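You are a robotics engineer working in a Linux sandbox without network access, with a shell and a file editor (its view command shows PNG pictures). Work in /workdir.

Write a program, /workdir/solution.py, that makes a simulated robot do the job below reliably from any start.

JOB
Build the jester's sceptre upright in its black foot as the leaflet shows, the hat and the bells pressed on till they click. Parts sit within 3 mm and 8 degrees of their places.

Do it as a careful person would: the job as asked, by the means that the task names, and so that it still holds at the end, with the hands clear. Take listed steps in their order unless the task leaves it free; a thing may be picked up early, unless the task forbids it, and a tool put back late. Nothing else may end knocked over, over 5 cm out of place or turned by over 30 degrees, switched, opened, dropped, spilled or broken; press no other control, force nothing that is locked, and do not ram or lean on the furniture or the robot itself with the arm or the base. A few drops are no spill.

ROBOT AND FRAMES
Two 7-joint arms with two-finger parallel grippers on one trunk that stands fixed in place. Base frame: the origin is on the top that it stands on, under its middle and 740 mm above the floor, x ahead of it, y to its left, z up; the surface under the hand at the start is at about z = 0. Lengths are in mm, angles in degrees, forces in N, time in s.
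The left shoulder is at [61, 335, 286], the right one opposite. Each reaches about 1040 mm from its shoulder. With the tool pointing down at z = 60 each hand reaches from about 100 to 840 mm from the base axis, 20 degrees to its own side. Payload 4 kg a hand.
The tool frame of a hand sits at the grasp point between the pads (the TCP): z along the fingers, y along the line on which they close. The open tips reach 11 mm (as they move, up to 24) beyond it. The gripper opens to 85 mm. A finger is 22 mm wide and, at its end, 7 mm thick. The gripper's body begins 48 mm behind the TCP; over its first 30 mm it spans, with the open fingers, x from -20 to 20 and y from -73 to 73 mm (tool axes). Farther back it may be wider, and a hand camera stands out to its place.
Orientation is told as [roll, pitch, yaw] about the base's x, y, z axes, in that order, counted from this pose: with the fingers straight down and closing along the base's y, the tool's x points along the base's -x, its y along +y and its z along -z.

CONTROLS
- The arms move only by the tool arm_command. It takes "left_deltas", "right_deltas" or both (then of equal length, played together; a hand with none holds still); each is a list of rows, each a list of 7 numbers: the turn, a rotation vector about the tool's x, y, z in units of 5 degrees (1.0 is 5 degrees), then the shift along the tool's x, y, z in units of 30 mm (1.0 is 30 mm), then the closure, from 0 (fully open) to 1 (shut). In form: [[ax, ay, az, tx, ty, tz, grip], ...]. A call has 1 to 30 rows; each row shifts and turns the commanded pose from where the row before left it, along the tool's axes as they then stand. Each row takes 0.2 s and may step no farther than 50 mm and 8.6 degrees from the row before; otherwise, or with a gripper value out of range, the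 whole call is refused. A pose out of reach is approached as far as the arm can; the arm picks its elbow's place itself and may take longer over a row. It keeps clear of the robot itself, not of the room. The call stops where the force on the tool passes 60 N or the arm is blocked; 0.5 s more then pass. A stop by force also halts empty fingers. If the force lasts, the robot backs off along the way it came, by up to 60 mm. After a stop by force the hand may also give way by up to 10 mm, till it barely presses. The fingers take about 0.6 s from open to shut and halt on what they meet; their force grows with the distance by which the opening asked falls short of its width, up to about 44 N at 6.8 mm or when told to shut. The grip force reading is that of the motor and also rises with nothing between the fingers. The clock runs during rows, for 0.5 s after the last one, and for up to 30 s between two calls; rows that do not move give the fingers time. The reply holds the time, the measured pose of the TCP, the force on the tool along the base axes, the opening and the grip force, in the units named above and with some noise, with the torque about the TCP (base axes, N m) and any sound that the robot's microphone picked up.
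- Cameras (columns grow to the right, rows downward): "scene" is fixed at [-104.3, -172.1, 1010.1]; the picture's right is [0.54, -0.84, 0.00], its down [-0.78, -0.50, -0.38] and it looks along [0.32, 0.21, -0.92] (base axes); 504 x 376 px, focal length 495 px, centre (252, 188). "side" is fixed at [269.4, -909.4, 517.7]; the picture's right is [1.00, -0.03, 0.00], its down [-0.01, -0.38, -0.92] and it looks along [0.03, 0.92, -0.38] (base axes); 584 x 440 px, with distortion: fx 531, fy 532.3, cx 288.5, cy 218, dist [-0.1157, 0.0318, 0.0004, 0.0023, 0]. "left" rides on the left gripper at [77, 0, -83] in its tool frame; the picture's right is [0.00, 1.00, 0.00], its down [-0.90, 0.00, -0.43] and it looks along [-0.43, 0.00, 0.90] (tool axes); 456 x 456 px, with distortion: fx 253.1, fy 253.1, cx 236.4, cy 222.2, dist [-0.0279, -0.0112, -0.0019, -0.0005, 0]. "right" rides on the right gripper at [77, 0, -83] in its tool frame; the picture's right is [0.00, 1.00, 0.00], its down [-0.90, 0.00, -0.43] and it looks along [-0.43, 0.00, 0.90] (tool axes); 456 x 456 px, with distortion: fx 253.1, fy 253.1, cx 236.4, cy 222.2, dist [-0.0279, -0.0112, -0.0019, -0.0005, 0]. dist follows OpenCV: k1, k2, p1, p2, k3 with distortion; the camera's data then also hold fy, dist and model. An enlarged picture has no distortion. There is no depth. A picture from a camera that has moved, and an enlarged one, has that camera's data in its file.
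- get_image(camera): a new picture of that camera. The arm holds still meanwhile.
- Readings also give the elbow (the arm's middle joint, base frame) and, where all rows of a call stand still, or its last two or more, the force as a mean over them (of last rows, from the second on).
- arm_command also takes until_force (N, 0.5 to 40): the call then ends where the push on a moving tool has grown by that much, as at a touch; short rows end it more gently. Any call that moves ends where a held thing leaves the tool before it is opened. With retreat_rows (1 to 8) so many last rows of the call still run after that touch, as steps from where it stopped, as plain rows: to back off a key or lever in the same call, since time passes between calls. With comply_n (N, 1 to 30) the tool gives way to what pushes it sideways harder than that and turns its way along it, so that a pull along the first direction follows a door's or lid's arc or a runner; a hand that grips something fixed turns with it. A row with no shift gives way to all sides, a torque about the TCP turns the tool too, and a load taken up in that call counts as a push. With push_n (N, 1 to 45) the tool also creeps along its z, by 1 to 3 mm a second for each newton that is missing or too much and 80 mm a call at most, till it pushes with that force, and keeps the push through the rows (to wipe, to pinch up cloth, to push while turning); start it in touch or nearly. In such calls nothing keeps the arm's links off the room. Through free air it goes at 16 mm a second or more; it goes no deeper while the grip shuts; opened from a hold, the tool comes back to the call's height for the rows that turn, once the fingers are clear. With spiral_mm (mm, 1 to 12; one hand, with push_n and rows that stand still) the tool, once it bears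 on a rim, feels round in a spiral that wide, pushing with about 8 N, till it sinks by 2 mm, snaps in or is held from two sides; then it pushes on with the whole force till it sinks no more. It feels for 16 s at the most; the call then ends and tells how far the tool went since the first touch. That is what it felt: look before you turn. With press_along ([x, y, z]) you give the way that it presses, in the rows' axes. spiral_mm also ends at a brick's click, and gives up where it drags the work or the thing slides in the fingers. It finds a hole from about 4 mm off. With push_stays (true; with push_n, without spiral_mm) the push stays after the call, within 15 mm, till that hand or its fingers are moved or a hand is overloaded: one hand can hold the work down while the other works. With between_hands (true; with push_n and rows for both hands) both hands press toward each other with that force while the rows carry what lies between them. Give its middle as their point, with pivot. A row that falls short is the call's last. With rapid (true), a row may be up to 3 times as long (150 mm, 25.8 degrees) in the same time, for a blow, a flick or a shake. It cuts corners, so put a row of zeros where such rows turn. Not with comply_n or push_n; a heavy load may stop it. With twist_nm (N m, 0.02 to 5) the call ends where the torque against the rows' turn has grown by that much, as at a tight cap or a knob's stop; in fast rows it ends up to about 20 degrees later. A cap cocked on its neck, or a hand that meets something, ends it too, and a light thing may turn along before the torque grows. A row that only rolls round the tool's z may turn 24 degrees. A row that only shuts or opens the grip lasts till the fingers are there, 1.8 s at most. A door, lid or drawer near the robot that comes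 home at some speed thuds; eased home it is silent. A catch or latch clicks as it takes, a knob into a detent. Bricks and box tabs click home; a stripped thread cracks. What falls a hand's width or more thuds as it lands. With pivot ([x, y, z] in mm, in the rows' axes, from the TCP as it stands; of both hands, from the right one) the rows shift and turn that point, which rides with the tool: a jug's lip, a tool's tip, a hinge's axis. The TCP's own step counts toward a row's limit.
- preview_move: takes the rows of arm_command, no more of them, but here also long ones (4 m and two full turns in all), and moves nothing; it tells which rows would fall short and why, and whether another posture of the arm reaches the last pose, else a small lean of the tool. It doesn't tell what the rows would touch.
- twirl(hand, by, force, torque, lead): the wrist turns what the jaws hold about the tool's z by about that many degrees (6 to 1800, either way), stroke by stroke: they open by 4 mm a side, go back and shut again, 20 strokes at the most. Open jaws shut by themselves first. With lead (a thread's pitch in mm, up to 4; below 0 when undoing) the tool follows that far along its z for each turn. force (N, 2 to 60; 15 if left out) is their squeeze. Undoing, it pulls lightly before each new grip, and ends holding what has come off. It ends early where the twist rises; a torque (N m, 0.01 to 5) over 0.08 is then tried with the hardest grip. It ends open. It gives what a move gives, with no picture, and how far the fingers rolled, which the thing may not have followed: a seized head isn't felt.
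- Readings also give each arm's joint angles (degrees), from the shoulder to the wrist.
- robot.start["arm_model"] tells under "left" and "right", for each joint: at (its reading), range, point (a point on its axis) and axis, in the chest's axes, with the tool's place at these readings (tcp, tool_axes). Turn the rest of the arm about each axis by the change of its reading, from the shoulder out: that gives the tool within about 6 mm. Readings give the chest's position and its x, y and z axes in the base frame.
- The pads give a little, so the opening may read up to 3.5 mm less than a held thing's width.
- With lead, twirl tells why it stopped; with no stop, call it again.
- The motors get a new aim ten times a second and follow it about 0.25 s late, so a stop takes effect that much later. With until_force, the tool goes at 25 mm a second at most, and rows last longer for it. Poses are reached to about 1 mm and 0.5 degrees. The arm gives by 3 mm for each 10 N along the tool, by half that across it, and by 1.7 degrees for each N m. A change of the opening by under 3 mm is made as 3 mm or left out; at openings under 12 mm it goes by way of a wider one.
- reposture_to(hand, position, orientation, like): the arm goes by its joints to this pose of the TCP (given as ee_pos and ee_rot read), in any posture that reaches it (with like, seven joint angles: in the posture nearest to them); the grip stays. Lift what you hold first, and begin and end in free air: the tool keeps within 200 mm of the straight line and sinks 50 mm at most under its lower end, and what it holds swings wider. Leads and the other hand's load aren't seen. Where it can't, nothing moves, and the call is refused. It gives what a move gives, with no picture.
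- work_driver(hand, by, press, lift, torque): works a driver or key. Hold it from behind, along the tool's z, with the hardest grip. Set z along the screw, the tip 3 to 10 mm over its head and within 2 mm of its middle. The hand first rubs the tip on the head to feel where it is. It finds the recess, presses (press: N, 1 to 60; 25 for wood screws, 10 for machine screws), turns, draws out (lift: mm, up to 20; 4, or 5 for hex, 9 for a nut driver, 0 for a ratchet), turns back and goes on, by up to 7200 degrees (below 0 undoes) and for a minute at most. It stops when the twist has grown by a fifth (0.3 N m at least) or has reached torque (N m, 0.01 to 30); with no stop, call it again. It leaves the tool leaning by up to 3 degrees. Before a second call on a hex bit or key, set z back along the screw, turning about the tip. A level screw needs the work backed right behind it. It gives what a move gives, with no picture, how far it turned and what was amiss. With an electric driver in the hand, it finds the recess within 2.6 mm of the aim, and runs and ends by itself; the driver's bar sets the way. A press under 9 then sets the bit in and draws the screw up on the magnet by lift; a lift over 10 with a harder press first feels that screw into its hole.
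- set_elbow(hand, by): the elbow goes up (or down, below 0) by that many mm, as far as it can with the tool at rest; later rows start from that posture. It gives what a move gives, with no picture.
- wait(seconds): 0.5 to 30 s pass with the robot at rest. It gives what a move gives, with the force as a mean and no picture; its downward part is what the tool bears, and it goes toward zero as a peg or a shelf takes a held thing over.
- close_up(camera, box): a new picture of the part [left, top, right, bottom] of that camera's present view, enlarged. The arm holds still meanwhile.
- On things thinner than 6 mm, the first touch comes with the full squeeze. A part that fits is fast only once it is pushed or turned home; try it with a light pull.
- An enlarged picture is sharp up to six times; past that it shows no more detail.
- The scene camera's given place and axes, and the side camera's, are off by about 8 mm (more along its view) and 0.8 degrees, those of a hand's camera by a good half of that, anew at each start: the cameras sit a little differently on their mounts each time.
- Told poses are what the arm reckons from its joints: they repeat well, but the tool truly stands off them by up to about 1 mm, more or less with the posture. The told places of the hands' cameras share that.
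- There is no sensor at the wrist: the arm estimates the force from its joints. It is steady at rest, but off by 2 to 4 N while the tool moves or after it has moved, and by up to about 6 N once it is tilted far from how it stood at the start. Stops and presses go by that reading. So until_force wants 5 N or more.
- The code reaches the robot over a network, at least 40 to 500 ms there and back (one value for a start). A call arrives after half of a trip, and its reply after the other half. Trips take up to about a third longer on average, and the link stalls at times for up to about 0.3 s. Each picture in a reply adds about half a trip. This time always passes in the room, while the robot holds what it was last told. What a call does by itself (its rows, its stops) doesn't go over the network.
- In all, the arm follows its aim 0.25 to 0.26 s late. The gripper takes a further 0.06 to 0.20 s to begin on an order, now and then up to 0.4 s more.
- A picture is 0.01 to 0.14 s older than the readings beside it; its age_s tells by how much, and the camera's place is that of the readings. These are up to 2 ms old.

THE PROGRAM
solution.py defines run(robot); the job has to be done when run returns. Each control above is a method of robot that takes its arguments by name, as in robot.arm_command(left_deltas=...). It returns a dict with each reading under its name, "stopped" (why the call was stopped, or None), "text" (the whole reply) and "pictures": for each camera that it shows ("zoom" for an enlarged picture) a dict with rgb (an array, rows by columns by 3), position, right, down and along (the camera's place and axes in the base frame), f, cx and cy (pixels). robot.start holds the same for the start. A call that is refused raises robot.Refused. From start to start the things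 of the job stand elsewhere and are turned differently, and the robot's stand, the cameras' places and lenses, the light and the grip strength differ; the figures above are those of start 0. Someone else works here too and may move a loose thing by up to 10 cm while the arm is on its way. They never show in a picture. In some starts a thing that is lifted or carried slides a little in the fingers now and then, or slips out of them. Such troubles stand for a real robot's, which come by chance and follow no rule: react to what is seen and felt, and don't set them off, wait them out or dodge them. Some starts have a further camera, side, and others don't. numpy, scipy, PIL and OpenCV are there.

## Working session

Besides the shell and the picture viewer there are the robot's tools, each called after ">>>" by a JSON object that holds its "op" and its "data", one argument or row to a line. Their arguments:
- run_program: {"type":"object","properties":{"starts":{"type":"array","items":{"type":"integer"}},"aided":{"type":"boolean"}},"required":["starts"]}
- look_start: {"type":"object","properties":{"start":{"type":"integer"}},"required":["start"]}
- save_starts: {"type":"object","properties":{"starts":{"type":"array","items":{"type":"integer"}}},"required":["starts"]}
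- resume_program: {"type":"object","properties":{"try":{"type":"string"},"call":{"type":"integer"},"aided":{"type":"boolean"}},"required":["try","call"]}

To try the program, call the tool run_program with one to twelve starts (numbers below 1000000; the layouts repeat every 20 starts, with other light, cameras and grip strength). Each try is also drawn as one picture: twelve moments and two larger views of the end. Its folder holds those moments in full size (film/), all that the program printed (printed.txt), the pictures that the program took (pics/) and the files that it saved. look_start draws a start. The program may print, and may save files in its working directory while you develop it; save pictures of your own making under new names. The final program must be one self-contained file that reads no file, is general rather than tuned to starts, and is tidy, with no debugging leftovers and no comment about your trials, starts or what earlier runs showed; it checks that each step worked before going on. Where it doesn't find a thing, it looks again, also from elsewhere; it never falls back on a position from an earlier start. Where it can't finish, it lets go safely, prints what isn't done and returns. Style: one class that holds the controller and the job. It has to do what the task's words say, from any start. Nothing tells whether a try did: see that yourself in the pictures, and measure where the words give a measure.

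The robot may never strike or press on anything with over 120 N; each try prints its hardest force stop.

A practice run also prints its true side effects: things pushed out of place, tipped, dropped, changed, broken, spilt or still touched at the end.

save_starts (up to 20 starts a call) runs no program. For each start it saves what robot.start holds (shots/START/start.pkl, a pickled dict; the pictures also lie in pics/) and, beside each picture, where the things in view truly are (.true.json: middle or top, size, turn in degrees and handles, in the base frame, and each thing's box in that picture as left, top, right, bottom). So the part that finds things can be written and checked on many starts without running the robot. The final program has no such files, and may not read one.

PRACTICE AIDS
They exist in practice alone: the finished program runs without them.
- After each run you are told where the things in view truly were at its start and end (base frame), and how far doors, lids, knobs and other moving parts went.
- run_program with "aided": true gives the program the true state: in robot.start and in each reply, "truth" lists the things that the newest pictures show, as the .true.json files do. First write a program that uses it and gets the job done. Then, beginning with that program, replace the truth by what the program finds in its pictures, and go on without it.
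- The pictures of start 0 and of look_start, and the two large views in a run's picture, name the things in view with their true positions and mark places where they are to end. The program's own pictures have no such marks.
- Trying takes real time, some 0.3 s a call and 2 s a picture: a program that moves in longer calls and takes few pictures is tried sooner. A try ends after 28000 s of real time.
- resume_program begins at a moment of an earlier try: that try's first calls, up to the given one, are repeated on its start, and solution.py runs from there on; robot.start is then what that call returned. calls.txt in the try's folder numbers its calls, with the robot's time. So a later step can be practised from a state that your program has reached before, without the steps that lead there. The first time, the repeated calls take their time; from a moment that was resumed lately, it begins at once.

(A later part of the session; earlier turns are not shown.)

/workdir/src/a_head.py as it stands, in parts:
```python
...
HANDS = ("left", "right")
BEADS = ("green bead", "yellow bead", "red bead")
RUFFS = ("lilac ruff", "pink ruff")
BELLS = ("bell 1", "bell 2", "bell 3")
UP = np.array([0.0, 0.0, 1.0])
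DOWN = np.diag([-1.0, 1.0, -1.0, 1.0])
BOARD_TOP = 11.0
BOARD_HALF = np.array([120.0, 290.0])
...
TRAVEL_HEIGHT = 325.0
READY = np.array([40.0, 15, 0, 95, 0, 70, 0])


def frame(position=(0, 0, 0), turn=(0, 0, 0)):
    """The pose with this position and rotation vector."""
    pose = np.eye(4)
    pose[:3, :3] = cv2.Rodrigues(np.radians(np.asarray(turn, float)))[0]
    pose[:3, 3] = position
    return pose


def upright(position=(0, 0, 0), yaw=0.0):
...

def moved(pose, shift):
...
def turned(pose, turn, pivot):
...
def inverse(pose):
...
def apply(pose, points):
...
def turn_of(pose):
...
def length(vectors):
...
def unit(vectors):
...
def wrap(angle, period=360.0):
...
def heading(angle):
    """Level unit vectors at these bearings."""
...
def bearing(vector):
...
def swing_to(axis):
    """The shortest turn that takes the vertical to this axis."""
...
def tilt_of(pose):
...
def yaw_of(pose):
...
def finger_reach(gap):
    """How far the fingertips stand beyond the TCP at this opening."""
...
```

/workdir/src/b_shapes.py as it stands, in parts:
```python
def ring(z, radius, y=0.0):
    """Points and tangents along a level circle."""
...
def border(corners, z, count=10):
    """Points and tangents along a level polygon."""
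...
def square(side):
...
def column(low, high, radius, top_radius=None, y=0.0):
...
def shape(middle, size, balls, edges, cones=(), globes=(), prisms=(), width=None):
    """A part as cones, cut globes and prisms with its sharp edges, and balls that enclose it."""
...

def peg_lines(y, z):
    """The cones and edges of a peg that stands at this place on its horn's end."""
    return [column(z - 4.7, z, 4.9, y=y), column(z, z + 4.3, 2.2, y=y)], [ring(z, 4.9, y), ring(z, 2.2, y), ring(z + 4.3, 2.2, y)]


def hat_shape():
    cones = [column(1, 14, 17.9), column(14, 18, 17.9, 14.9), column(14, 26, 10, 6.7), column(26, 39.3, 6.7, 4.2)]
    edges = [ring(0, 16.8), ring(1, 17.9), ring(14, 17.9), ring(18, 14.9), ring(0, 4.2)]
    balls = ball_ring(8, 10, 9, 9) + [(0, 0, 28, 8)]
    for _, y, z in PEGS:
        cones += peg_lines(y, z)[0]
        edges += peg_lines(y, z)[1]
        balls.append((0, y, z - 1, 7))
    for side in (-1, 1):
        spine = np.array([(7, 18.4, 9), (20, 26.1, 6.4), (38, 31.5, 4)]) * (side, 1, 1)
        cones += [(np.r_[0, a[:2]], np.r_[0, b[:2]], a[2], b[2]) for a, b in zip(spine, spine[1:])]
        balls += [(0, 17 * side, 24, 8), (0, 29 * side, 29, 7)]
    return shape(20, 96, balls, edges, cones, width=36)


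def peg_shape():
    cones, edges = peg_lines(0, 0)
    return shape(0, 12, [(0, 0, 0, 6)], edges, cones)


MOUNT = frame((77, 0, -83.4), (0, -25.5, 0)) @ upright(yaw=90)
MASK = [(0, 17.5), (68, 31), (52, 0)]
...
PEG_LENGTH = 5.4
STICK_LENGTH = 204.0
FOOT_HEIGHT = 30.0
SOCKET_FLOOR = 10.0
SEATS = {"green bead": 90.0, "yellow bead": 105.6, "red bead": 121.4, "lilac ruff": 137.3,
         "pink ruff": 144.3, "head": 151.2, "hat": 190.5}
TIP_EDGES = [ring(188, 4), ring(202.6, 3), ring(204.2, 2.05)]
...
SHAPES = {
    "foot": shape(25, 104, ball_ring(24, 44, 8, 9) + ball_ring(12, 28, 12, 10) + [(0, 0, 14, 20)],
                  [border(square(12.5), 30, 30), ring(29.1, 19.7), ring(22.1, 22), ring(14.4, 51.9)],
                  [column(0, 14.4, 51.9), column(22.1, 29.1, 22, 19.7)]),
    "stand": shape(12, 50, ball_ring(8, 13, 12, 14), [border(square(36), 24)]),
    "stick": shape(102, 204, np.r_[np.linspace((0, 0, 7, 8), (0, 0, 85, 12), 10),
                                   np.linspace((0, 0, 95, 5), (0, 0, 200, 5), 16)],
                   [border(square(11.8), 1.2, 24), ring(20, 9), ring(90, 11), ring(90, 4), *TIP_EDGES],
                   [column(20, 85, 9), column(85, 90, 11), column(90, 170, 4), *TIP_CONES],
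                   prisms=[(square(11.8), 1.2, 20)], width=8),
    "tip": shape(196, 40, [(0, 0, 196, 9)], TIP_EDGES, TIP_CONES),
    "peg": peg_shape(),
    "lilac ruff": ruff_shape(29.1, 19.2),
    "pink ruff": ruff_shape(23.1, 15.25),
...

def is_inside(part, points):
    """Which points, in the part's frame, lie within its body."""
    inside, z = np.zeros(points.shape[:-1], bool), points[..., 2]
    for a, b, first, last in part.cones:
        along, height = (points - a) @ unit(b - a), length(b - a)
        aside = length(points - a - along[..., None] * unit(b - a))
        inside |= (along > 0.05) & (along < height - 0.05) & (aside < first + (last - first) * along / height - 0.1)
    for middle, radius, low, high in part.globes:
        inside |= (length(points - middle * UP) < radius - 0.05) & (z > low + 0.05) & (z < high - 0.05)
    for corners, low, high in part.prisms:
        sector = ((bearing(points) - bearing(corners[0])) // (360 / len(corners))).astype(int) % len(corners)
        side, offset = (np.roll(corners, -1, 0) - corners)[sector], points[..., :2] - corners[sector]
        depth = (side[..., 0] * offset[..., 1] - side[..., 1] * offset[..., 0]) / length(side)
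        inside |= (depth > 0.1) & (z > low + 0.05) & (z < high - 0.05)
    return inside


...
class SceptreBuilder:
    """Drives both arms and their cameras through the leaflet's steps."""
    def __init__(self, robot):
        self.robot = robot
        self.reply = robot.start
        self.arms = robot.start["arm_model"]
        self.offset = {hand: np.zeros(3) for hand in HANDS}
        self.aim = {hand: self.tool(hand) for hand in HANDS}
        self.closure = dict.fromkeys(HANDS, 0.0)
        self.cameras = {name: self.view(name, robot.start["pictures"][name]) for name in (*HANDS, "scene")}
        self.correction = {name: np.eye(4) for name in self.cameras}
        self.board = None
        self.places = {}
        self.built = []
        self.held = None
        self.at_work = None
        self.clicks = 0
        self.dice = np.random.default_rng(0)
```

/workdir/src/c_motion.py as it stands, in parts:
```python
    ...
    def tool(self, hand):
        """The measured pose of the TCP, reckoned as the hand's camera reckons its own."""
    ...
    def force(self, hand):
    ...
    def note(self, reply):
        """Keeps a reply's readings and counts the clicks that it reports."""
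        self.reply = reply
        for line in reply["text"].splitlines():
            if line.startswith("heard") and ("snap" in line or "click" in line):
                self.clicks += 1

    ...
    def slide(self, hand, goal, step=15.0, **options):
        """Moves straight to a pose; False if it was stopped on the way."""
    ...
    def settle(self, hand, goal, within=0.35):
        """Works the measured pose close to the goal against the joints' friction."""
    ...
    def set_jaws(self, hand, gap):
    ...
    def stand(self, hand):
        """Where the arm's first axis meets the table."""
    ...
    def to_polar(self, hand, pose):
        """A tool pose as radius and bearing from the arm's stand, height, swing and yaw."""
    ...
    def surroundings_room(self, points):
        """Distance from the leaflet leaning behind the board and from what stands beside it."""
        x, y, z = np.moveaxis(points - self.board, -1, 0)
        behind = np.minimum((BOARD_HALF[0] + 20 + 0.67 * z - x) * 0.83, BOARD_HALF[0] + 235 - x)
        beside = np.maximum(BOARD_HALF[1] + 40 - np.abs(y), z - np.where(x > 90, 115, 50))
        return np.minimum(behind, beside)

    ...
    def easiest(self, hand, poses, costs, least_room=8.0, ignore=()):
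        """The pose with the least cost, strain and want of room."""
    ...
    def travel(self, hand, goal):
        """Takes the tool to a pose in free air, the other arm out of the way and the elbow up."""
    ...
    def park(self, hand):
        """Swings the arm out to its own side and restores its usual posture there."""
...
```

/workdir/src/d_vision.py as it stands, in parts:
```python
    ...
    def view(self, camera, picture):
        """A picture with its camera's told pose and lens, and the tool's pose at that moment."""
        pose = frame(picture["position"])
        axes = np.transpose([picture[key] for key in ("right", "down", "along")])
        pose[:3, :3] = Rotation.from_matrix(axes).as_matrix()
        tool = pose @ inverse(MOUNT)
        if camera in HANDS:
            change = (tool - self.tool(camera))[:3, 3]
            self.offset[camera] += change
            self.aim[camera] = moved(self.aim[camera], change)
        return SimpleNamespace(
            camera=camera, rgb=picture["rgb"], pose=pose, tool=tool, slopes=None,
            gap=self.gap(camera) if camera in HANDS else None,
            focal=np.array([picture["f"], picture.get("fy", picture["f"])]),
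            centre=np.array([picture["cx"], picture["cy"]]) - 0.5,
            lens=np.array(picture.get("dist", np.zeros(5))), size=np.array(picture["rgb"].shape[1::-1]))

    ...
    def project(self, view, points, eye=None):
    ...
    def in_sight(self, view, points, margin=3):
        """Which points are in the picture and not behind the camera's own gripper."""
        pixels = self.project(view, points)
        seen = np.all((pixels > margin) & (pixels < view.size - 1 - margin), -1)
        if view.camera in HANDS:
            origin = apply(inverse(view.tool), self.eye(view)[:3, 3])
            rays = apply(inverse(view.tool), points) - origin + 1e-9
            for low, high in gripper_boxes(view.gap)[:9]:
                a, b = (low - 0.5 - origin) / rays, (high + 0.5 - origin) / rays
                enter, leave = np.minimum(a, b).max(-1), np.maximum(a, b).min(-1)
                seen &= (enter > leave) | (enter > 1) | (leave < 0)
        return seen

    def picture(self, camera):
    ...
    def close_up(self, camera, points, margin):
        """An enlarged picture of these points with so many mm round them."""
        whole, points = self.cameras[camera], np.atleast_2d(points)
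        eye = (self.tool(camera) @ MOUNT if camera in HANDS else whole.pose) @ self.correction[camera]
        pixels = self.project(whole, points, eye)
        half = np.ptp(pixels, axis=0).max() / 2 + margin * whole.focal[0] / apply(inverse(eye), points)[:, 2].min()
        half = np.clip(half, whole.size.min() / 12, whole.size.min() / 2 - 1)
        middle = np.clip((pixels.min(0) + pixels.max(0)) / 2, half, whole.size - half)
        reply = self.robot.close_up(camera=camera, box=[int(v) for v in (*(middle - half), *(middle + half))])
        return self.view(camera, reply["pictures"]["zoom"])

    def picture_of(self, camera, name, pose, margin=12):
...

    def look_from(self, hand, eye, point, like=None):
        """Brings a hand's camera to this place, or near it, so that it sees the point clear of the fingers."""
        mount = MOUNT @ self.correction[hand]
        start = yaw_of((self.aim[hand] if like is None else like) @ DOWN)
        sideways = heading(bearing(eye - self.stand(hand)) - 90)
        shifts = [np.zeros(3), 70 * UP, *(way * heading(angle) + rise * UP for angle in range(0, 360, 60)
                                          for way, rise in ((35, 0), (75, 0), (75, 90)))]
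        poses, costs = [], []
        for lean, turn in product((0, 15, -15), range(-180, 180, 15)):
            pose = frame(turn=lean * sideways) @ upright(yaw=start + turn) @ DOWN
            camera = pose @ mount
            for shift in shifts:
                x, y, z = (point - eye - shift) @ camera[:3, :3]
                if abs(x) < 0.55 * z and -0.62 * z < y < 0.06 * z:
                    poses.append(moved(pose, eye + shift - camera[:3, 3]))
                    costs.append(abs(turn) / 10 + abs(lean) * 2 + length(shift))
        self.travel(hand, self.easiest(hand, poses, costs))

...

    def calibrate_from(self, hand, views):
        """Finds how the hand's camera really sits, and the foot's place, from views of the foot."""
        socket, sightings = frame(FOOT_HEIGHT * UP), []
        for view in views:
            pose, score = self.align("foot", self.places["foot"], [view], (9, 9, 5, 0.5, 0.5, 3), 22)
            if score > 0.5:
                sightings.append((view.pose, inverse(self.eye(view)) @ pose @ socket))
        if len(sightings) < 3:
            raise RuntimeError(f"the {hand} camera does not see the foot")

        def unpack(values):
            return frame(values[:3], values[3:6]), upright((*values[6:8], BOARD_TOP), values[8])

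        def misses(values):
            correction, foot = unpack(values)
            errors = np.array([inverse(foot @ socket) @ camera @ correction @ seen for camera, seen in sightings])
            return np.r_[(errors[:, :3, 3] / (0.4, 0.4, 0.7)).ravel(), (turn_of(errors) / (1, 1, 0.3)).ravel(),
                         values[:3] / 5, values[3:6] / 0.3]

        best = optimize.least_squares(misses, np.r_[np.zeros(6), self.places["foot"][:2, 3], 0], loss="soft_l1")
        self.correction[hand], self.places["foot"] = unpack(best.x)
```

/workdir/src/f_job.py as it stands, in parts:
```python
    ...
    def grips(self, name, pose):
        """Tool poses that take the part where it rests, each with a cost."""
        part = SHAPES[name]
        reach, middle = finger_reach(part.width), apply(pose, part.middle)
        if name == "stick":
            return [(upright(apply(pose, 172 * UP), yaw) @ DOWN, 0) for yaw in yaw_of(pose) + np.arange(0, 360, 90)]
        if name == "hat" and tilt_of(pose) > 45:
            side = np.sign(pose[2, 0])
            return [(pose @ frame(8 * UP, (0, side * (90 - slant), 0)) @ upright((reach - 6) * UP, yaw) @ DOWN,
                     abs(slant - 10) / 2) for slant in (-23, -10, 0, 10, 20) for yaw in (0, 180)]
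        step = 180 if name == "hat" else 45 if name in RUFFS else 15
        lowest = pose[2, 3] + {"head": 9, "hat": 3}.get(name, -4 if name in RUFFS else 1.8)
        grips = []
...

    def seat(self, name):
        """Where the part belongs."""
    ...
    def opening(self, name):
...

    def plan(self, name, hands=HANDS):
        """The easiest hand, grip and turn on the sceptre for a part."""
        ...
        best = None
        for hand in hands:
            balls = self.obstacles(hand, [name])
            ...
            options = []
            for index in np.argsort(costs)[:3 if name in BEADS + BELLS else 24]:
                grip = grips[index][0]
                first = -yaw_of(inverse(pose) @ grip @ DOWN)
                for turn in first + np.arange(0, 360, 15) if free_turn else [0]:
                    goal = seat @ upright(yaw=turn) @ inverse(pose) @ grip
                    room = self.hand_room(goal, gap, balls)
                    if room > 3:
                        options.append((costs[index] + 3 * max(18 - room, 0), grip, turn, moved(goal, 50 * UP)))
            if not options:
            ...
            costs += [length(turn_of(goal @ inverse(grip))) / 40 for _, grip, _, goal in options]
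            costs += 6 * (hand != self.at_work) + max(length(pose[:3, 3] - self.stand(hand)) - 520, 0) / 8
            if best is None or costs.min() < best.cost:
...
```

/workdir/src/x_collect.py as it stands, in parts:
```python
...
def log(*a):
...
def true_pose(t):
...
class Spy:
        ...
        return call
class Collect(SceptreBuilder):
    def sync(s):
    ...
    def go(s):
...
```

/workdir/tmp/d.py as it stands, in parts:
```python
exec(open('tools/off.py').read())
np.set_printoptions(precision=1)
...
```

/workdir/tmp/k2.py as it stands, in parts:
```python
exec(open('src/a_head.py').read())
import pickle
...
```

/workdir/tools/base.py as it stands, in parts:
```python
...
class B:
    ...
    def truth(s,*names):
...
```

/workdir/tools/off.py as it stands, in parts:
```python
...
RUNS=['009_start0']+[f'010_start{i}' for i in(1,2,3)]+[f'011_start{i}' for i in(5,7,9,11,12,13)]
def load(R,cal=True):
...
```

```bash
cd /workdir; export OMP_NUM_THREADS=1 OPENBLAS_NUM_THREADS=1; python3 - <<'E'
s=open('src/a_head.py').read()
s=s.replace('''UP = np.array''','''ORDER = ("stick", *BEADS, *RUFFS, "head", "hat", *BELLS)
UP = np.array''',1)
s=s.replace('''READY = np.array([40.0, 15, 0, 95, 0, 70, 0])
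''','''READY = np.array([40.0, 15, 0, 95, 0, 70, 0])
ATTEMPTS = 6
HARDEST_PRESS = 50.0

# A tint is log(red / green) + i log(blue / green); a hue is its angle, tolerance and least strength.
WOOD = 0.21 - 0.27j
HUES = {"red": (0, 12, 0.5), "pink": (25, 13, 0.45), "purple": (60, 21, 0.3),
        "green": (212, 32, 0.3), "gold": (283, 16, 0.62)}
''')
open('src/a_head.py','w').write(s)

s=open('src/b_shapes.py').read()
i=s.index("def peg_lines");j=s.index("def hat_shape")
s=s[:i]+s[j:]
s=s.replace('''        cones += peg_lines(y, z)[0]
        edges += peg_lines(y, z)[1]
''','''        cones += [column(z - 4.7, z, 4.9, y=y), column(z, z + 4.3, 2.2, y=y)]
        edges += [ring(z, 4.9, y), ring(z, 2.2, y), ring(z + 4.3, 2.2, y)]
''')
i=s.index("def peg_shape");j=s.index("MOUNT =")
s=s[:i]+'''def spot(colour, z, inner, outer):
    """Marks of a round patch: one ring that shows the colour and one round it that does not."""
    circle = heading(np.arange(0, 360, 30))
    return [(colour, 1, inner * circle + z * UP), (colour, -1, outer * circle + z * UP)]


'''+s[j:]
s=s.replace('''    "peg": peg_shape(),
''','''    "handle": shape(150, 110, [(0, 0, 0, 9), (0, 0, 90, 11)], [ring(20, 9), ring(90, 11), ring(90, 4)],
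                    [column(20, 85, 9), column(85, 90, 11), column(90, 140, 4)]),
    "tenon": shape(1, 40, [(0, 0, 0, 9)], [border(square(11.8), 1.2, 40)], [column(20, 40, 9)],
                   prisms=[(square(11.8), 1.2, 20)]),
''')
s=s.replace("[border(square(11.8), 1.2, 24), ring(20, 9)","[ring(20, 9)").replace(""",
                   prisms=[(square(11.8), 1.2, 20)], width=8""",", width=8")
s=s.replace('"hat": 190.5','"hat": 191.0')
s=s.replace('''}


def is_inside''','''}
MARKS = {
    "foot": [("black", 0.3, ring(18, 44)[::6, :3]), ("black", 0.1, ring(25, 20)[::12, :3]),
             ("wood", 0.6, ring(5, 66)[::5, :3])],
    "stick": spot("purple", 90, 8, 17),
    "lilac ruff": spot("purple", 7, 15, 35),
    "pink ruff": spot("pink", 7, 12, 29),
    "head": spot("white", 23, 14, 30),
    "hat": [("gold", 0.25, ring(8, 12)[::7, :3]), ("gold", 0.15, np.linspace((0, 0, 28), (0, 0, 40), 5)),
            ("purple", 0.3, np.linspace((0, 18, 25), (0, 38, 32), 8)),
            ("green", 0.3, np.linspace((0, -18, 25), (0, -38, 32), 8))],
    "green bead": spot("green", 9, 10, 19),
    "red bead": spot("red", 9, 10, 19),
    "yellow bead": spot("gold", 9, 11, 19),
    **dict.fromkeys(BELLS, spot("gold", 8, 5, 12.5)),
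}


def resting_poses(name):
    """The ways in which a part may rest over a point of the board."""
    if name == "hat":
        ways = np.eye(4), frame(22.2 * UP, (0, 113.5, 0)), frame(22.2 * UP, (0, -113.5, 0))
        return [[upright(yaw=yaw) @ way for yaw in range(0, 360, 8)] for way in ways]
    return [[frame((8 if name in RUFFS else 4 if name == "stick" else 0) * UP)]]


def is_inside''')
s=s.replace("for name in (*HANDS, \"scene\")}","for name in HANDS}")
s=s.replace("        self.board = None\n","        self.calibrated = set()\n        self.board = None\n").replace("        self.held = None\n","        self.finished = []\n        self.held = None\n").replace("self.clicks = 0","self.clicked = False")
open('src/b_shapes.py','w').write(s)

s=open('src/c_motion.py').read()
s=s.replace("and counts the clicks that it reports","and any click that it reports").replace("self.clicks += 1","self.clicked = True")
s=s.replace('''        x, y, z = np.moveaxis(points - self.board, -1, 0)
''','''        if self.board is None:
            return np.minimum(points[..., 2] - 240, 570 - points[..., 0])
        x, y, z = np.moveaxis(points - self.board, -1, 0)
''').replace('''from what stands beside it."""''','''from what stands beside it.

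        Until the board is found, the hands keep high and near.
        """''')
open('src/c_motion.py','w').write(s)

s=open('src/d_vision.py').read()
s=s.replace('''        if camera in HANDS:
            change = (tool - self.tool(camera))[:3, 3]
            self.offset[camera] += change
            self.aim[camera] = moved(self.aim[camera], change)
''','''        change = (tool - self.tool(camera))[:3, 3]
        self.offset[camera] += change
        self.aim[camera] = moved(self.aim[camera], change)
''').replace('''slopes=None,
            gap=self.gap(camera) if camera in HANDS else None,
''','''gap=self.gap(camera), slopes=None, colours=None,
''').replace("(self.tool(camera) @ MOUNT if camera in HANDS else whole.pose) @","self.tool(camera) @ MOUNT @")
i=s.index("        if view.camera in HANDS:");j=s.index("        return seen")
s=s[:i]+''.join(l[4:]+'\n' for l in s[i:j].splitlines()[1:])+s[j:]
s=s.replace('''    def look_from(self, hand, eye, point, like=None):
        """Brings a hand's camera to this place, or near it, so that it sees the point clear of the fingers."""
        mount = MOUNT @ self.correction[hand]
''','''    def look_at(self, hand, point, away, span=25.0, like=None):
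        """Brings a hand's camera about so far away from a point, to see it and a span round it."""
        eye, mount = point + away, MOUNT @ self.correction[hand]
        limit = np.tan(np.radians(40) - np.arctan(span / length(away)))
''').replace("if abs(x) < 0.55 * z and -0.62 * z < y < 0.06 * z:","if abs(x) < limit * z and -limit * z < y < 0.06 * z:")
s=s.replace('''    def calibrate_from(self, hand, views):
        """Finds how the hand's camera really sits, and the foot's place, from views of the foot."""
        socket, sightings = frame(FOOT_HEIGHT * UP), []
        for view in views:
''','''    def align_turned(self, name, pose, turns, *fit):
        """The best of several fits, begun with the part turned about its hole by each of these angles."""
        fits = [self.align(name, pose @ upright(yaw=turn), *fit) for turn in turns]
        return fits[np.argmax([score - abs(turn) / 1000 for (_, score), turn in zip(fits, turns)])]

    def calibrate(self, hand):
        """Finds how the hand's camera really sits, and the foot's place, from views round the foot."""
        socket, sightings = frame(FOOT_HEIGHT * UP), []
        middle = (self.places["foot"] @ socket)[:3, 3]
        for turn, aside, height in ((90, 0, 270), (90, 70, 155), (180, 0, 155), (270, 70, 155), (270, 0, 270)):
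            yaw = bearing(middle - self.stand(hand)) + turn
            self.look_at(hand, middle, height * UP - aside * heading(yaw), like=upright(yaw=yaw) @ DOWN)
            view = self.picture_of(hand, "foot", self.places["foot"], 6)
''')
s+='''        self.calibrated.add(hand)
'''
open('src/d_vision.py','w').write(s)
E
cat > src/e_find.py <<'E'

    # ---- Finding the parts by their colours ----

    @staticmethod
    def colours(view):
        """A mask for each colour, with the board's wood as the measure of cast and brightness."""
        if view.colours is None:
            red, green, blue = cv2.split(np.log(cv2.GaussianBlur(view.rgb.astype(np.float32), (0, 0), 0.8) + 6))
            tint = red - green + 1j * (blue - green)
            wood = np.abs(tint - WOOD) < 0.14
            if wood.mean() > 0.05:
                tint += WOOD - np.median(tint[wood].real) - 1j * np.median(tint[wood].imag)
            light = blue - np.median(blue[wood] if wood.any() else blue)
            hue, strength = np.angle(tint, deg=True), np.abs(tint)
            view.colours = {name: (np.abs(wrap(hue - angle)) < tolerance) & (strength > least)
                            for name, (angle, tolerance, least) in HUES.items()}
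            view.colours.update(wood=np.abs(tint - WOOD) < 0.17, white=(strength < 0.19) & (light > 0.2),
                                black=(strength < 0.2) & (light < 0.2))
        return view.colours

    def unclaimed(self, view, name):
        """The picture's colour masks without what other known parts cover."""
        free = np.ones(view.rgb.shape[:2], np.uint8)
        for other in self.places.keys() - {name, "foot", "stand"}:
            balls = self.balls(other, self.places[other])
            depths = np.maximum(apply(inverse(self.eye(view)), balls[:, :3])[:, 2], 50)
            for pixel, radius in zip(self.project(view, balls[:, :3]), (balls[:, 3] + 2) * view.focal[0] / depths):
                cv2.circle(free, (int(pixel[0]), int(pixel[1])), int(radius), 0, -1)
        return {colour: free * mask for colour, mask in self.colours(view).items()}

    def likeness(self, view, masks, marks, pose, shifts=np.zeros((1, 3))):
        """How well a part's colour marks agree with the picture, for each shift of its pose."""
        score = 0
        for colour, weight, points in marks:
            pixels = self.project(view, apply(pose, points) + shifts[:, None])
            score = score + weight * ndimage.map_coordinates(masks[colour], pixels.T[::-1], order=0).mean(0)
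        return score

    def ground(self, middle, half, step=3.0):
        """A grid of points on the board and on the table round it."""
        x, y = np.meshgrid(*(np.arange(at - far, at + far, step) for at, far in zip(middle, half)))
        points = np.c_[x.ravel(), y.ravel(), np.full(x.size, BOARD_TOP)]
        if self.board is None:
            return points
        points[:, 2] *= np.all(np.abs(points - self.board)[:, :2] < BOARD_HALF + 4, 1)
        return points[points[:, 0] < self.board[0] + BOARD_HALF[0] + 45]

    def locate(self, name, views, ground):
        """Where on this ground the views show the part; None if they don't."""
        best, highest, marks = None, 0.95, MARKS[name]
        for view in views:
            masks = self.unclaimed(view, name)
            spots = ground[self.in_sight(view, ground + marks[0][2].mean(0))]
            spots = spots[self.likeness(view, masks, marks[:1], resting_poses(name)[0][0], spots) > 0.3 * marks[0][1]]
            for poses in resting_poses(name) if len(spots) else ():
                scores = np.array([self.likeness(view, masks, marks, pose, spots) for pose in poses])
                for _ in range(3):
                    turn, index = np.unravel_index(scores.argmax(), scores.shape)
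                    score, near = scores[turn, index], length(spots - spots[index]) < 25
                    if score < (0.75 if name == "foot" else 0.45):
                        break
                    middle = spots[near & (scores[turn] > score - 0.05)].mean(0)
                    pose, found = self.align_turned(
                        name, moved(poses[turn], middle), (0, 9, -9, 18, -18) if name in RUFFS else [0],
                        [view], (4, 4, 0, 0, 0, 6 * (name in ("hat", *RUFFS))), 5)
                    if score + found > highest:
                        best, highest = pose, score + found
                    scores[:, near] = 0
        return best

    def take_stock(self, views, names=MARKS):
        """Notes where the views show loose parts that are not where they were; gives all that are seen."""
        seen = set()
        for name in (name for name in names if name != "foot" and name not in self.built):
            if name in self.places and any(
                    self.likeness(view, self.unclaimed(view, name), MARKS[name], self.places[name]) > 0.6
                    for view in views):
                seen.add(name)
            elif (pose := self.locate(name, views, self.ground(self.board, BOARD_HALF + 60))) is not None:
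                seen.add(name)
                self.places[name] = pose
                if name == "stick":
                    self.places["stand"] = upright((*pose[:2, 3], BOARD_TOP))
        return seen

    def find_foot(self, hand):
        """Looks over the table ahead for the foot, on whose board everything lies."""
        for x, y in product((280, 400), (-60, -220, 120)):
            point = np.array([x, y, BOARD_TOP])
            self.look_at(hand, point, 410 * UP, 170)
            views = [self.picture(hand)]
            foot = self.locate("foot", views, self.ground(point, (260, 330), 5))
            if foot is not None:
                self.places["foot"] = foot
                self.board = apply(foot, (45, 0, -BOARD_TOP))
                return
        raise RuntimeError("the foot is nowhere to be seen")

    def survey(self, hand, wanted):
        """Looks over the board, from one place after another, until these parts have been seen."""
        missing = set(wanted)
        for x, y in ((0, -140), (0, 140), (60, 0), (-90, -200), (-90, 200), (-120, 0), (60, -220), (60, 220)):
            point = self.board + (x, y, BOARD_TOP)
            try:
                self.look_at(hand, point, 390 * UP, 170)
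            except RuntimeError:
                continue
            missing -= self.take_stock([self.close_up(hand, point, 200)], MARKS if self.calibrated else wanted)
            if not missing:
                return
        raise RuntimeError(f"not found: {', '.join(sorted(missing))}")

    def face_turn(self, view, pose):
        """By how much the head in this pose must be turned for its mask to lie where the picture shows it."""
        around, up = np.meshgrid(np.arange(-180, 180, 2), np.arange(2, 34, 2))
        level, rise, _ = np.moveaxis(heading(up), -1, 0)[..., None]
        normals = level * heading(around + 180) + rise * UP
        points = apply(pose, 21.8 * normals + 19 * UP)
        facing = ((normals @ pose[:3, :3].T) * unit(self.eye(view)[:3, 3] - points)).sum(-1) > 0.1
        purple = ndimage.map_coordinates(self.colours(view)["purple"], self.project(view, points).T[::-1], order=0).T
        votes = (purple - 0.4) * facing * self.in_sight(view, points)
        (_, brow), (corner, top), (cheek, _) = MASK
        mask = (up < np.interp(abs(around), (0, corner), (brow, top))) & (abs(around) < np.interp(up, (0, top), (cheek, corner)))
        return wrap(2 * np.argmax([(np.roll(mask, step, 1) * votes).sum() for step in range(180)]))

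    def examine(self, hand, name, like=None):
        """Measures a loose part from above and gives that view; None if it is no longer there."""
        pose, part = self.places[name], SHAPES[name]
        point = apply(pose, STICK_LENGTH * UP if name == "stick" else part.middle)
        self.look_at(hand, point, {"stick": 135, "hat": 230}.get(name, 185) * UP, 55 if name == "hat" else 30, like)
        self.take_stock([self.picture(hand)])
        if length((self.places[name] - pose)[:3, 3]) > 25:
            return None
        view = self.picture_of(hand, name, self.places[name])
        pose = self.places[name]
        if name == "hat":
            pose = self.locate(name, [view], self.ground(pose[:3, 3], (25, 25), 2))
            if pose is None:
                return None
        rise, lean = (5, 1) if name in RUFFS else (0.7, 2) if name in ("stick", "hat") else (0.7, 0)
        play = (4, 4, rise, lean, lean, 6 * (name in ("hat", *RUFFS)))
        pose, score = self.align_turned(name, pose, (0, 9, -9, 18, -18) if name in RUFFS else [0], [view], play, 6)
        if name == "head":
            pose, score = self.align_turned(name, pose, [self.face_turn(view, pose)], [view], (1, 1, 0.5, 1, 1, 3), 1)
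        if score < 0.45:
            return None
        self.places[name] = pose
        return view
E
python3 - <<'E'
s=open('src/f_job.py').read()
s=s.replace('''.get(name, -4 if name in RUFFS else 1.8)''','''.get(name, 1.2 if name in RUFFS else 1.8)''')
s=s.replace('''                for turn in first + np.arange(0, 360, 15) if free_turn else [0]:
''','''                for turn in wrap(first + np.arange(0, 360, 15)) if free_turn else range(0, 360, 45 if name in RUFFS else 360):
''')
s=s.replace("np.argsort(costs)[:3 if name in BEADS + BELLS else 24]","np.argsort(costs)[:24 if name in (\"head\", \"hat\") else 4]")
s=s.replace("options.append((costs[index] + 3 * max(18 - room, 0), grip, turn, moved(goal, 50 * UP)))","""cost = costs[index] + 3 * max(18 - room, 0) + abs(turn) / 15 * (name == "hat")
                        options.append((cost, grip, turn, moved(goal, 50 * UP)))""")
s=s.replace("def plan(self, name, hands=HANDS):","def plan(self, name):").replace("for hand in hands:","for hand in HANDS:")
s=s.replace("costs += 6 * (hand != self.at_work) + max(length(pose[:3, 3] - self.stand(hand)) - 520, 0) / 8","""costs += 6 * (hand != self.at_work) + 15 * (hand not in self.calibrated)
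            costs += max(length(pose[:3, 3] - self.stand(hand)) - 520, 0) / 8""")
s+='''
    # ---- Taking a part ----

    def take(self, name):
        """Finds the part, also if it has been moved meanwhile, grips it and lifts it."""
        for _ in range(5):
            plan = self.plan(name)
            hand, before = plan.hand, self.places[name]
            if hand not in self.calibrated:
                self.calibrate(hand)
            self.set_jaws(hand, self.opening(name))
            above = self.examine(hand, name, plan.grip)
            if above is None:
                if self.places[name] is before:
                    self.survey(hand, [name])
                continue
            plan = self.plan(name)
            if plan.hand != hand:
                continue
            self.travel(hand, plan.grip @ frame((-70 if name == "stick" else -55) * UP))
            pose = self.places[name]
            close = self.picture_of(hand, name, pose)
            seen, score = self.align(name, pose, [close], (1.5, 1.5, 0, 0, 0, 0), 3)
            if score > 0.35 and length((seen - pose)[:3, 3]) < 2.5:
                self.grip(name, plan)
                return
        raise RuntimeError(f"the {name} cannot be made out")

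    def grip(self, name, plan):
        hand, start = plan.hand, self.aim[plan.hand]
        if not self.slide(hand, plan.grip, 5, until_force=8):
            self.slide(hand, start)
            raise RuntimeError(f"the fingers touched something beside the {name}")
        self.settle(hand, plan.grip)
        self.set_jaws(hand, 0)
        if abs(self.gap(hand) - SHAPES[name].width) > 3.5:
            self.set_jaws(hand, self.opening(name))
            self.slide(hand, start)
            raise RuntimeError(f"the fingers missed the {name}")
        self.held = SimpleNamespace(name=name, hand=hand, turn=plan.turn, origin=self.places[name],
                                    grasp=inverse(self.tool(hand)) @ self.places[name])
        self.slide(hand, moved(self.aim[hand], 60 * UP), 7)

    def measure_grasp(self):
        """Checks that the part is still in the fingers and measures anew how it sits there."""
        held = self.held
        if self.gap(held.hand) < 0.6 * SHAPES[held.name].width:
            raise RuntimeError(f"the {held.name} slipped out of the fingers")
        name = "handle" if held.name == "stick" else held.name
        view = self.picture_of(held.hand, name, self.tool(held.hand) @ held.grasp, 8)
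        keyed = name in ("head", "hat", *RUFFS)
        pose, score = self.align_turned(name, view.tool @ held.grasp, (0, 7, -7, 15, -15) if keyed else [0], [view],
                                        (2, 0.7, 2.5, 3, 3, 6 * keyed), 6, view.tool[:3, :3])
        if score < 0.4:
            raise RuntimeError(f"the {held.name} sits askew in the fingers")
        if held.name == "stick":
            pose, _ = self.align_turned("tenon", pose, (0, 12, -12, 24, -24), [view], (0.3, 0.3, 0, 0, 0, 6), 0)
        held.grasp = inverse(view.tool) @ pose

    # ---- Putting it on ----

    def measure_sceptre(self, hand, name, like):
        """Measures from above the socket, the stick's tip or the hat, whichever takes this part."""
        base = "foot" if name == "stick" else "hat" if name in BELLS else "stick"
        seen, away, span, play = {"foot": ("foot", 290, 55, (3, 3, 0, 0, 0, 2)), "stick": ("tip", 150, 20, (4, 4, 0, 0, 0, 0)),
                                  "hat": ("hat", 205, 50, (3, 3, 1, 1, 1, 4))}[base]
        pose = self.places[base]
        for aside in np.array([(0, 0, 0), (30, 0, 20), (-15, -25, 20)]):
            self.look_at(hand, apply(pose, SHAPES[seen].middle), away * UP + aside, span, like)
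            found, score = self.align(seen, pose, [self.picture_of(hand, seen, pose, 8)], play, 7)
            if score > 0.35:
                if base == "stick":
                    root = self.seat("stick")
                    found = root @ frame(turn=swing_to(apply(inverse(root) @ found, SHAPES["tip"].middle)))
                self.places[base] = found
                return
        raise RuntimeError(f"the {base} is not where it was")

    def mount(self, name):
        """Carries the held part over its place, sets it on and lets go."""
        held = self.held
        self.measure_grasp()
        goal = self.seat(name) @ upright(yaw=held.turn) @ inverse(held.grasp)
        self.measure_sceptre(held.hand, name, goal if tilt_of(goal @ DOWN) < 45 else None)
        if name == "stick":
            mouth, lowest, enough = FOOT_HEIGHT - SOCKET_FLOOR, -1.5, 4
        elif name in BELLS:
            mouth, lowest, enough = PEG_LENGTH, 0, PEG_LENGTH - 2.3
        else:
            mouth = STICK_LENGTH - SEATS[name]
            lowest = 3 if name == "hat" else max(mouth - held.grasp[2, 3] - 45, 0.3)
            enough = lowest + 4
        self.clicked = False
        self.lower(self.seat(name) @ upright(yaw=held.turn), mouth, lowest, enough)
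        self.let_go(self.seat(name) @ upright(yaw=held.turn), mouth - lowest)
        self.built.append(name)

    def lower(self, seat, mouth, lowest, enough):
        """Lowers the held part toward a seat and feels round for the way in where it is blocked.

        The heights are over the seat: of the first contact, of the move's end and of a part that is on.
        """
        held, hand = self.held, self.held.hand

        def tool_at(height, aside=(0, 0, 0)):
            return moved(seat @ frame(height * UP), aside) @ inverse(held.grasp)

        self.travel(hand, tool_at(mouth + 20))
        self.measure_grasp()
        self.slide(hand, tool_at(mouth + 7), 5)
        self.measure_grasp()
        height, ahead = mouth, yaw_of(self.aim[hand] @ DOWN)
        for aside in (np.zeros(3), *1.3 * heading(ahead + np.array([0, 180, 90, 270])),
                      *2.4 * heading(ahead + np.arange(0, 360, 45))):
            self.slide(hand, tool_at(height + 3.5, aside), 5)
            self.settle(hand, tool_at(height + 3.5, aside))
            self.slide(hand, tool_at(lowest, aside), np.clip(mouth / 12, 1.2, 3), until_force=6)
            self.measure_grasp()
            height = (inverse(seat) @ self.tool(hand) @ held.grasp)[2, 3]
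            if height < enough or self.clicked:
                return
            self.slide(hand, moved(self.aim[hand], 3.5 * UP), 5)
        self.slide(hand, tool_at(mouth + 25), 5)
        raise RuntimeError(f"the {held.name} does not go on")

    def let_go(self, pose, depth):
        """Opens the fingers on a part that now rests in this pose, and draws them clear of it."""
        name, hand = self.held.name, self.held.hand
        self.set_jaws(hand, self.opening(name))
        self.held, self.places[name] = None, pose
        if tilt_of(self.aim[hand] @ DOWN) > 45:
            self.slide(hand, self.aim[hand] @ frame(-55 * UP), 10)
        else:
            self.slide(hand, moved(self.aim[hand], (depth + (60 if name == "hat" else 35)) * UP), 10)

    def inspect(self, name):
        """Checks by sight that a part sits at its height on the sceptre; gives how far it is turned off."""
        hand, pose = self.at_work or next(iter(self.calibrated)), self.places[name]
        keyed = name in ("head", "hat", *RUFFS)
        top = apply(self.places["stick"], STICK_LENGTH * UP)
        for away in [None] * (name not in ("head", "hat")) + [(0, 0, 205), (70, 0, 190), (0, -70, 190)]:
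            if away:
                self.look_at(hand, top, np.array(away), 50)
            view = self.picture_of(hand, name, pose)
            turns = (0, 8, -8, 16, -16) if keyed else [0]
            if name == "head":
                turns = [self.face_turn(view, self.align(name, pose, [view], (2, 2, 0, 0, 0, 0), 4)[0])]
            found, score = self.align_turned(name, pose, turns, [view], (1, 1, 1.5, 1, 1, 6 * keyed), 4)
            if score > 0.4 and length((found - pose)[:3, 3]) < 4.5:
                self.places[name] = found
                return keyed * wrap(yaw_of(found) - yaw_of(self.places["foot"]), 45 if name in RUFFS else 360)
        self.built.remove(name)
        del self.places[name]
        raise RuntimeError(f"the {name} did not stay on")

    def turn_back(self, name, angle):
        """Grips a part on the stick once more and turns it back by this angle."""
        hand, pose = self.at_work, self.places[name]
        self.set_jaws(hand, self.opening(name))
        grips, costs = zip(*self.grips(name, pose @ upright(yaw=-angle / 2)))
        costs = costs + length(turn_of(np.array(grips) @ inverse(self.aim[hand]))) / 10
        midway = self.easiest(hand, grips, costs, 3, self.built)
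        first, last = (turned(midway, side * angle / 2 * pose[:3, 2], pose[:3, 3]) for side in (1, -1))
        depth = STICK_LENGTH - SEATS[name]
        self.travel(hand, moved(first, (depth + (60 if name == "hat" else 25)) * UP))
        start = self.aim[hand]
        if self.slide(hand, first, 5, until_force=8):
            self.settle(hand, first)
            self.set_jaws(hand, 0)
            self.slide(hand, moved(first, UP))
            self.slide(hand, moved(last, UP))
            self.set_jaws(hand, self.opening(name))
            self.places[name] = pose @ upright(yaw=-angle)
        self.slide(hand, moved(self.aim[hand], (start - self.aim[hand])[2, 3] * UP), 10)

    def press(self, name):
        """Presses on the hat's band or on a bell with the fingertips, harder and harder, until it clicks."""
        hand, pose = self.at_work, self.places[name]
        gap, top, step = (22, 18, 180) if name == "hat" else (0, 15.4, 15)
        self.set_jaws(hand, gap)
        point = apply(pose, (top + finger_reach(gap) + 45) * UP) if name == "hat" else pose[:3, 3] + (top + finger_reach(gap) + 45) * UP
        poses = np.array([upright(point, yaw_of(pose) + 90 + yaw) @ DOWN for yaw in range(0, 360, step)])
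        above = self.easiest(hand, poses, length(turn_of(poses @ inverse(self.aim[hand]))) / 10, 3)
        start = moved(above, -40 * UP)
        self.travel(hand, above)
        self.slide(hand, start, 5, until_force=8)
        self.settle(hand, start)
        idle = self.force(hand)
        self.slide(hand, moved(start, -10 * UP), 1.5, until_force=5)
        while not self.clicked and (self.force(hand) - idle)[2] < HARDEST_PRESS:
            drift = apply(self.tool(hand), 24 * UP) - apply(start, 24 * UP)
            if drift[2] < -11 or not self.play(hand, [moved(self.aim[hand], (-drift[0], -drift[1], -2))]):
                break
        self.slide(hand, moved(self.aim[hand], 60 * UP), 10)

    # ---- The job ----

    def add(self, name):
        """Does one step of the leaflet, or what is left of it."""
        if name not in self.built:
            if name not in self.places:
                self.survey(self.at_work or "right", [name])
            self.take(name)
            self.mount(name)
        for _ in range(7):
            angle = self.inspect(name)
            if abs(angle) < 2.5 or self.clicked:
                break
            self.turn_back(name, np.clip(angle, -70, 70))
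        if abs(angle) > 7:
            raise RuntimeError(f"the {name} is turned off by {angle:.0f} degrees")
        if name in ("hat", *BELLS) and not self.clicked:
            self.press(name)
            self.inspect(name)
            if not self.clicked:
                raise RuntimeError(f"the {name} did not click")
        self.finished.append(name)

    def put_back(self):
        """Empties the hand: a part that it still holds goes back to where it was taken."""
        held = self.held
        if held is None:
            return
        self.note(self.robot.wait(seconds=1))
        if self.gap(held.hand) < 0.6 * SHAPES[held.name].width:
            self.held = None
            del self.places[held.name]
            return
        self.clicked = False
        try:
            self.lower(held.origin, 20, -1, 4)
        except RuntimeError:
            self.slide(held.hand, moved(self.aim[held.hand], -60 * UP), 3, until_force=6)
        self.let_go(held.origin, 25)

    def persist(self, step, *arguments):
        """Does a step, beginning anew with empty hands where it goes wrong."""
        for attempt in range(1, ATTEMPTS + 1):
            try:
                return step(*arguments)
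            except (RuntimeError, self.robot.Refused) as trouble:
                print(f"Trouble: {trouble}")
                self.put_back()
                if attempt == ATTEMPTS:
                    raise

    def get_ready(self):
        for hand in HANDS:
            self.park(hand)
        self.find_foot("right")
        self.survey("right", ["stick"])
        self.calibrate("right")
        del self.places["stick"]
        self.survey("right", ORDER)

    def build(self):
        try:
            self.persist(self.get_ready)
            for name in ORDER:
                self.persist(self.add, name)
            print("The sceptre is built.")
        except (RuntimeError, self.robot.Refused):
            print("Not done:", ", ".join(name for name in ORDER if name not in self.finished))
        if self.at_work:
            try:
                self.park(self.at_work)
            except (RuntimeError, self.robot.Refused) as trouble:
                print(f"Trouble: {trouble}")


def run(robot):
    SceptreBuilder(robot).build()
'''
open('src/f_job.py','w').write(s)
s=open('src/x_collect.py').read()
open('tools/old_collect.py','w').write(s)
s=s[:s.index("class Collect")]+'''def brief(x):
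    if isinstance(x,np.ndarray) and x.shape==(4,4): return f"({x[0,3]:.1f},{x[1,3]:.1f},{x[2,3]:.1f} y{yaw_of(x):.1f} t{tilt_of(x):.1f})"
    if isinstance(x,(float,np.floating)): return f"{x:.1f}"
    return str(x)[:40] if isinstance(x,(str,int,list,set,tuple)) else ''
class Dev(SceptreBuilder):
    data=None;stage=''
    def view(s,c,p):
        v=super().view(c,p)
        if s.data is not None:
            v.id=len(s.data);s.data.append((s.stage,s.held and s.held.name,SimpleNamespace(**vars(v)),dict(s.robot.truth),dict(s.places),dict(s.correction),s.held and s.held.grasp))
        return v
    quiet=0
    def locate(s,n,views,g):
        s.quiet+=1;r=super().locate(n,views,g);s.quiet-=1
        if r is not None: log('    locate',n,views[0].id,brief(r),s.err(n,r))
        return r
    def err(s,n,P):
        n={'tip':'stick','handle':'stick','tenon':'stick'}.get(n,n)
        if n not in s.robot.truth: return ''
        T=min((true_pose(s.robot.truth[b]) for b in (BELLS if n in BELLS else [n]) if b in s.robot.truth),key=lambda T:length((T-P)[:3,3]))
        return f"err {(P-T)[:3,3].round(1)} y{wrap(yaw_of(P)-yaw_of(T),45 if n in RUFFS else 1e-3 if n in BEADS+BELLS else 360):.0f} T{tilt_of(T):.0f}"
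    def align_turned(s,n,P,turns,views,*a):
        s.quiet+=1;r=super().align_turned(n,P,turns,views,*a);s.quiet-=1
        if not s.quiet: log('    fit',n,views[-1].id,brief(r[0]),f"{r[1]:.2f}",s.err(n,r[0]))
        return r
    def align(s,n,P,views,*a):
        r=super().align(n,P,views,*a)
        if not s.quiet: log('    fit',n,views[-1].id,brief(r[0]),f"{r[1]:.2f}",s.err(n,r[0]))
        return r
def traced(k):
    def f(s,*a):
        s.stage=k;log('' if k=='add' else ' ',k,f"#{s.robot.n}",*map(brief,a),*([a[1].hand,round(a[1].cost),round(a[1].turn),s.to_polar(a[1].hand,a[1].grip).round()] if k=='grip' else [brief(s.tool(s.held.hand)@s.held.grasp),s.gap(s.held.hand)] if k=='let_go' else []))
        try: r=getattr(SceptreBuilder,k)(s,*a)
        except Exception as e:
            if k in('add','get_ready','put_back'): log('FAIL',k,f"#{s.robot.n}",e)
            raise
        return r
    return f
for k in 'add get_ready park survey calibrate examine grip measure_sceptre lower let_go inspect turn_back press put_back'.split(): setattr(Dev,k,traced(k))
def run(robot):
    s=Dev(Spy(robot));t=time.time();s.data=[]
    try: s.build()
    finally:
        pickle.dump((s.data,None,s.cameras),open('data.pkl','wb'));log('real',round(time.time()-t),'cpu',round(time.process_time()))
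'''
open('src/x_collect.py','w').write(s)
E
cat > tools/mk.sh <<'E'
cd /workdir; cat src/{a_head,b_shapes,c_motion,d_vision,e_find,f_job}.py > solution.py; [ "$1" = final ] || cat src/x_collect.py >> solution.py; python3 -c "exec(open('solution.py').read())"
E
bash tools/mk.sh
cat > tmp/f.py <<'E'
exec(open('tools/off.py').read())
for R in RUNS+['010_start4']:
    s,data=load(R,R in RUNS);W=[d for d in data if d[0]=='wide'];o=[];t0=time.time()
    for d in (W[0],W[2],W[6]):
        v=d[2];t=d[3];F=s.places['foot'];s.built=list(ORDER[:ORDER.index(d[1])]);s.places={'foot':F,**{n:true_pose(t[n]) for n in s.built}};v.colours=None
        if d is W[0]:
            P=s.locate('foot',[v],s.ground(F[:3,3],(260,330),5));o.append('foot '+('-' if P is None else f"{length((P-F)[:2,3]):.0f}"))
        s.take_stock([v]);o.append('|')
        for n in ORDER[len(s.built):]:
            T=true_pose(t[n]);vis=s.in_sight(v,apply(T,SHAPES[n].middle)[None],8)[0]
            if n in s.places:
                P=s.places[n];e=min(length((P-true_pose(t[b]))[:3,3]) for b in(BELLS if n in BELLS else[n]))
                o.append(f"{n[:2]}{e:.0f}"+(f"/{length(turn_of(P@inverse(T))):.0f}" if n=='hat' else '')+'!'*int(e>5))
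            if vis and not any(b in s.places and length((s.places[b]-T)[:3,3])<15 for b in(BELLS if n in BELLS else[n])):o.append(n.upper()+'?')
        if R not in RUNS:break
    print(R[-7:],*o,round(time.time()-t0))
E
python3 tmp/f.py
```

```text
_start0 foot 0 | st1 gr0 he1 ha1/1 be2 be1 be2 | ye0 re1 pi1 | he0 ha1/1 be1 be1 5
_start1 foot 2 | st1 ye4 re3 li3 pi4 he2 ha2/0 be1 be1 be3 | ye1 re1 li1 pi1 be193! be180! | he1 4
_start2 foot 0 | st1 ye1 he1 ha1/0 be1 be1 be2 | ye1 re1 | he0 ha0/0 be1 be1 4
_start3 foot 1 | st0 gr1 ye1 he0 ha0/1 be2 be2 be1 | ye0 | pi1 3
_start5 foot 1 | st0 gr1 ye2 re2 li1 pi2 he1 ha1/0 be1 be2 be2 | ye1 be2 | he1 ha1/0 be1 be2 4
_start7 foot 0 | st1 gr1 re1 he1 ha2/1 be3 be2 be2 | ye1 re1 li6! pi1 he1 be99! be107! be157! | he1 4
_start9 foot 1 | st0 gr1 ye1 re1 li1 pi1 he1 ha0/1 be1 be1 be2 | ye1 re0 be1 be1 | he1 4
start11 foot 0 | st1 he1 ha1/0 be1 be2 be2 | ye0 re0 pi1 | he0 ha1/0 be1 be1 3
start12 foot 0 | st1 gr1 ye0 he0 ha1/1 be1 be1 be2 | ye1 re0 | he1 be1 3
start13 foot 0 | st1 gr1 ye2 re1 li2 pi4 he1 ha2/1 be2 be2 be2 | ye1 pi1 | he1 HAT? be3 be59! 5
_start4 foot 4 | st5! gr4 he5 ha4/1 be3 be2 be3 2
```

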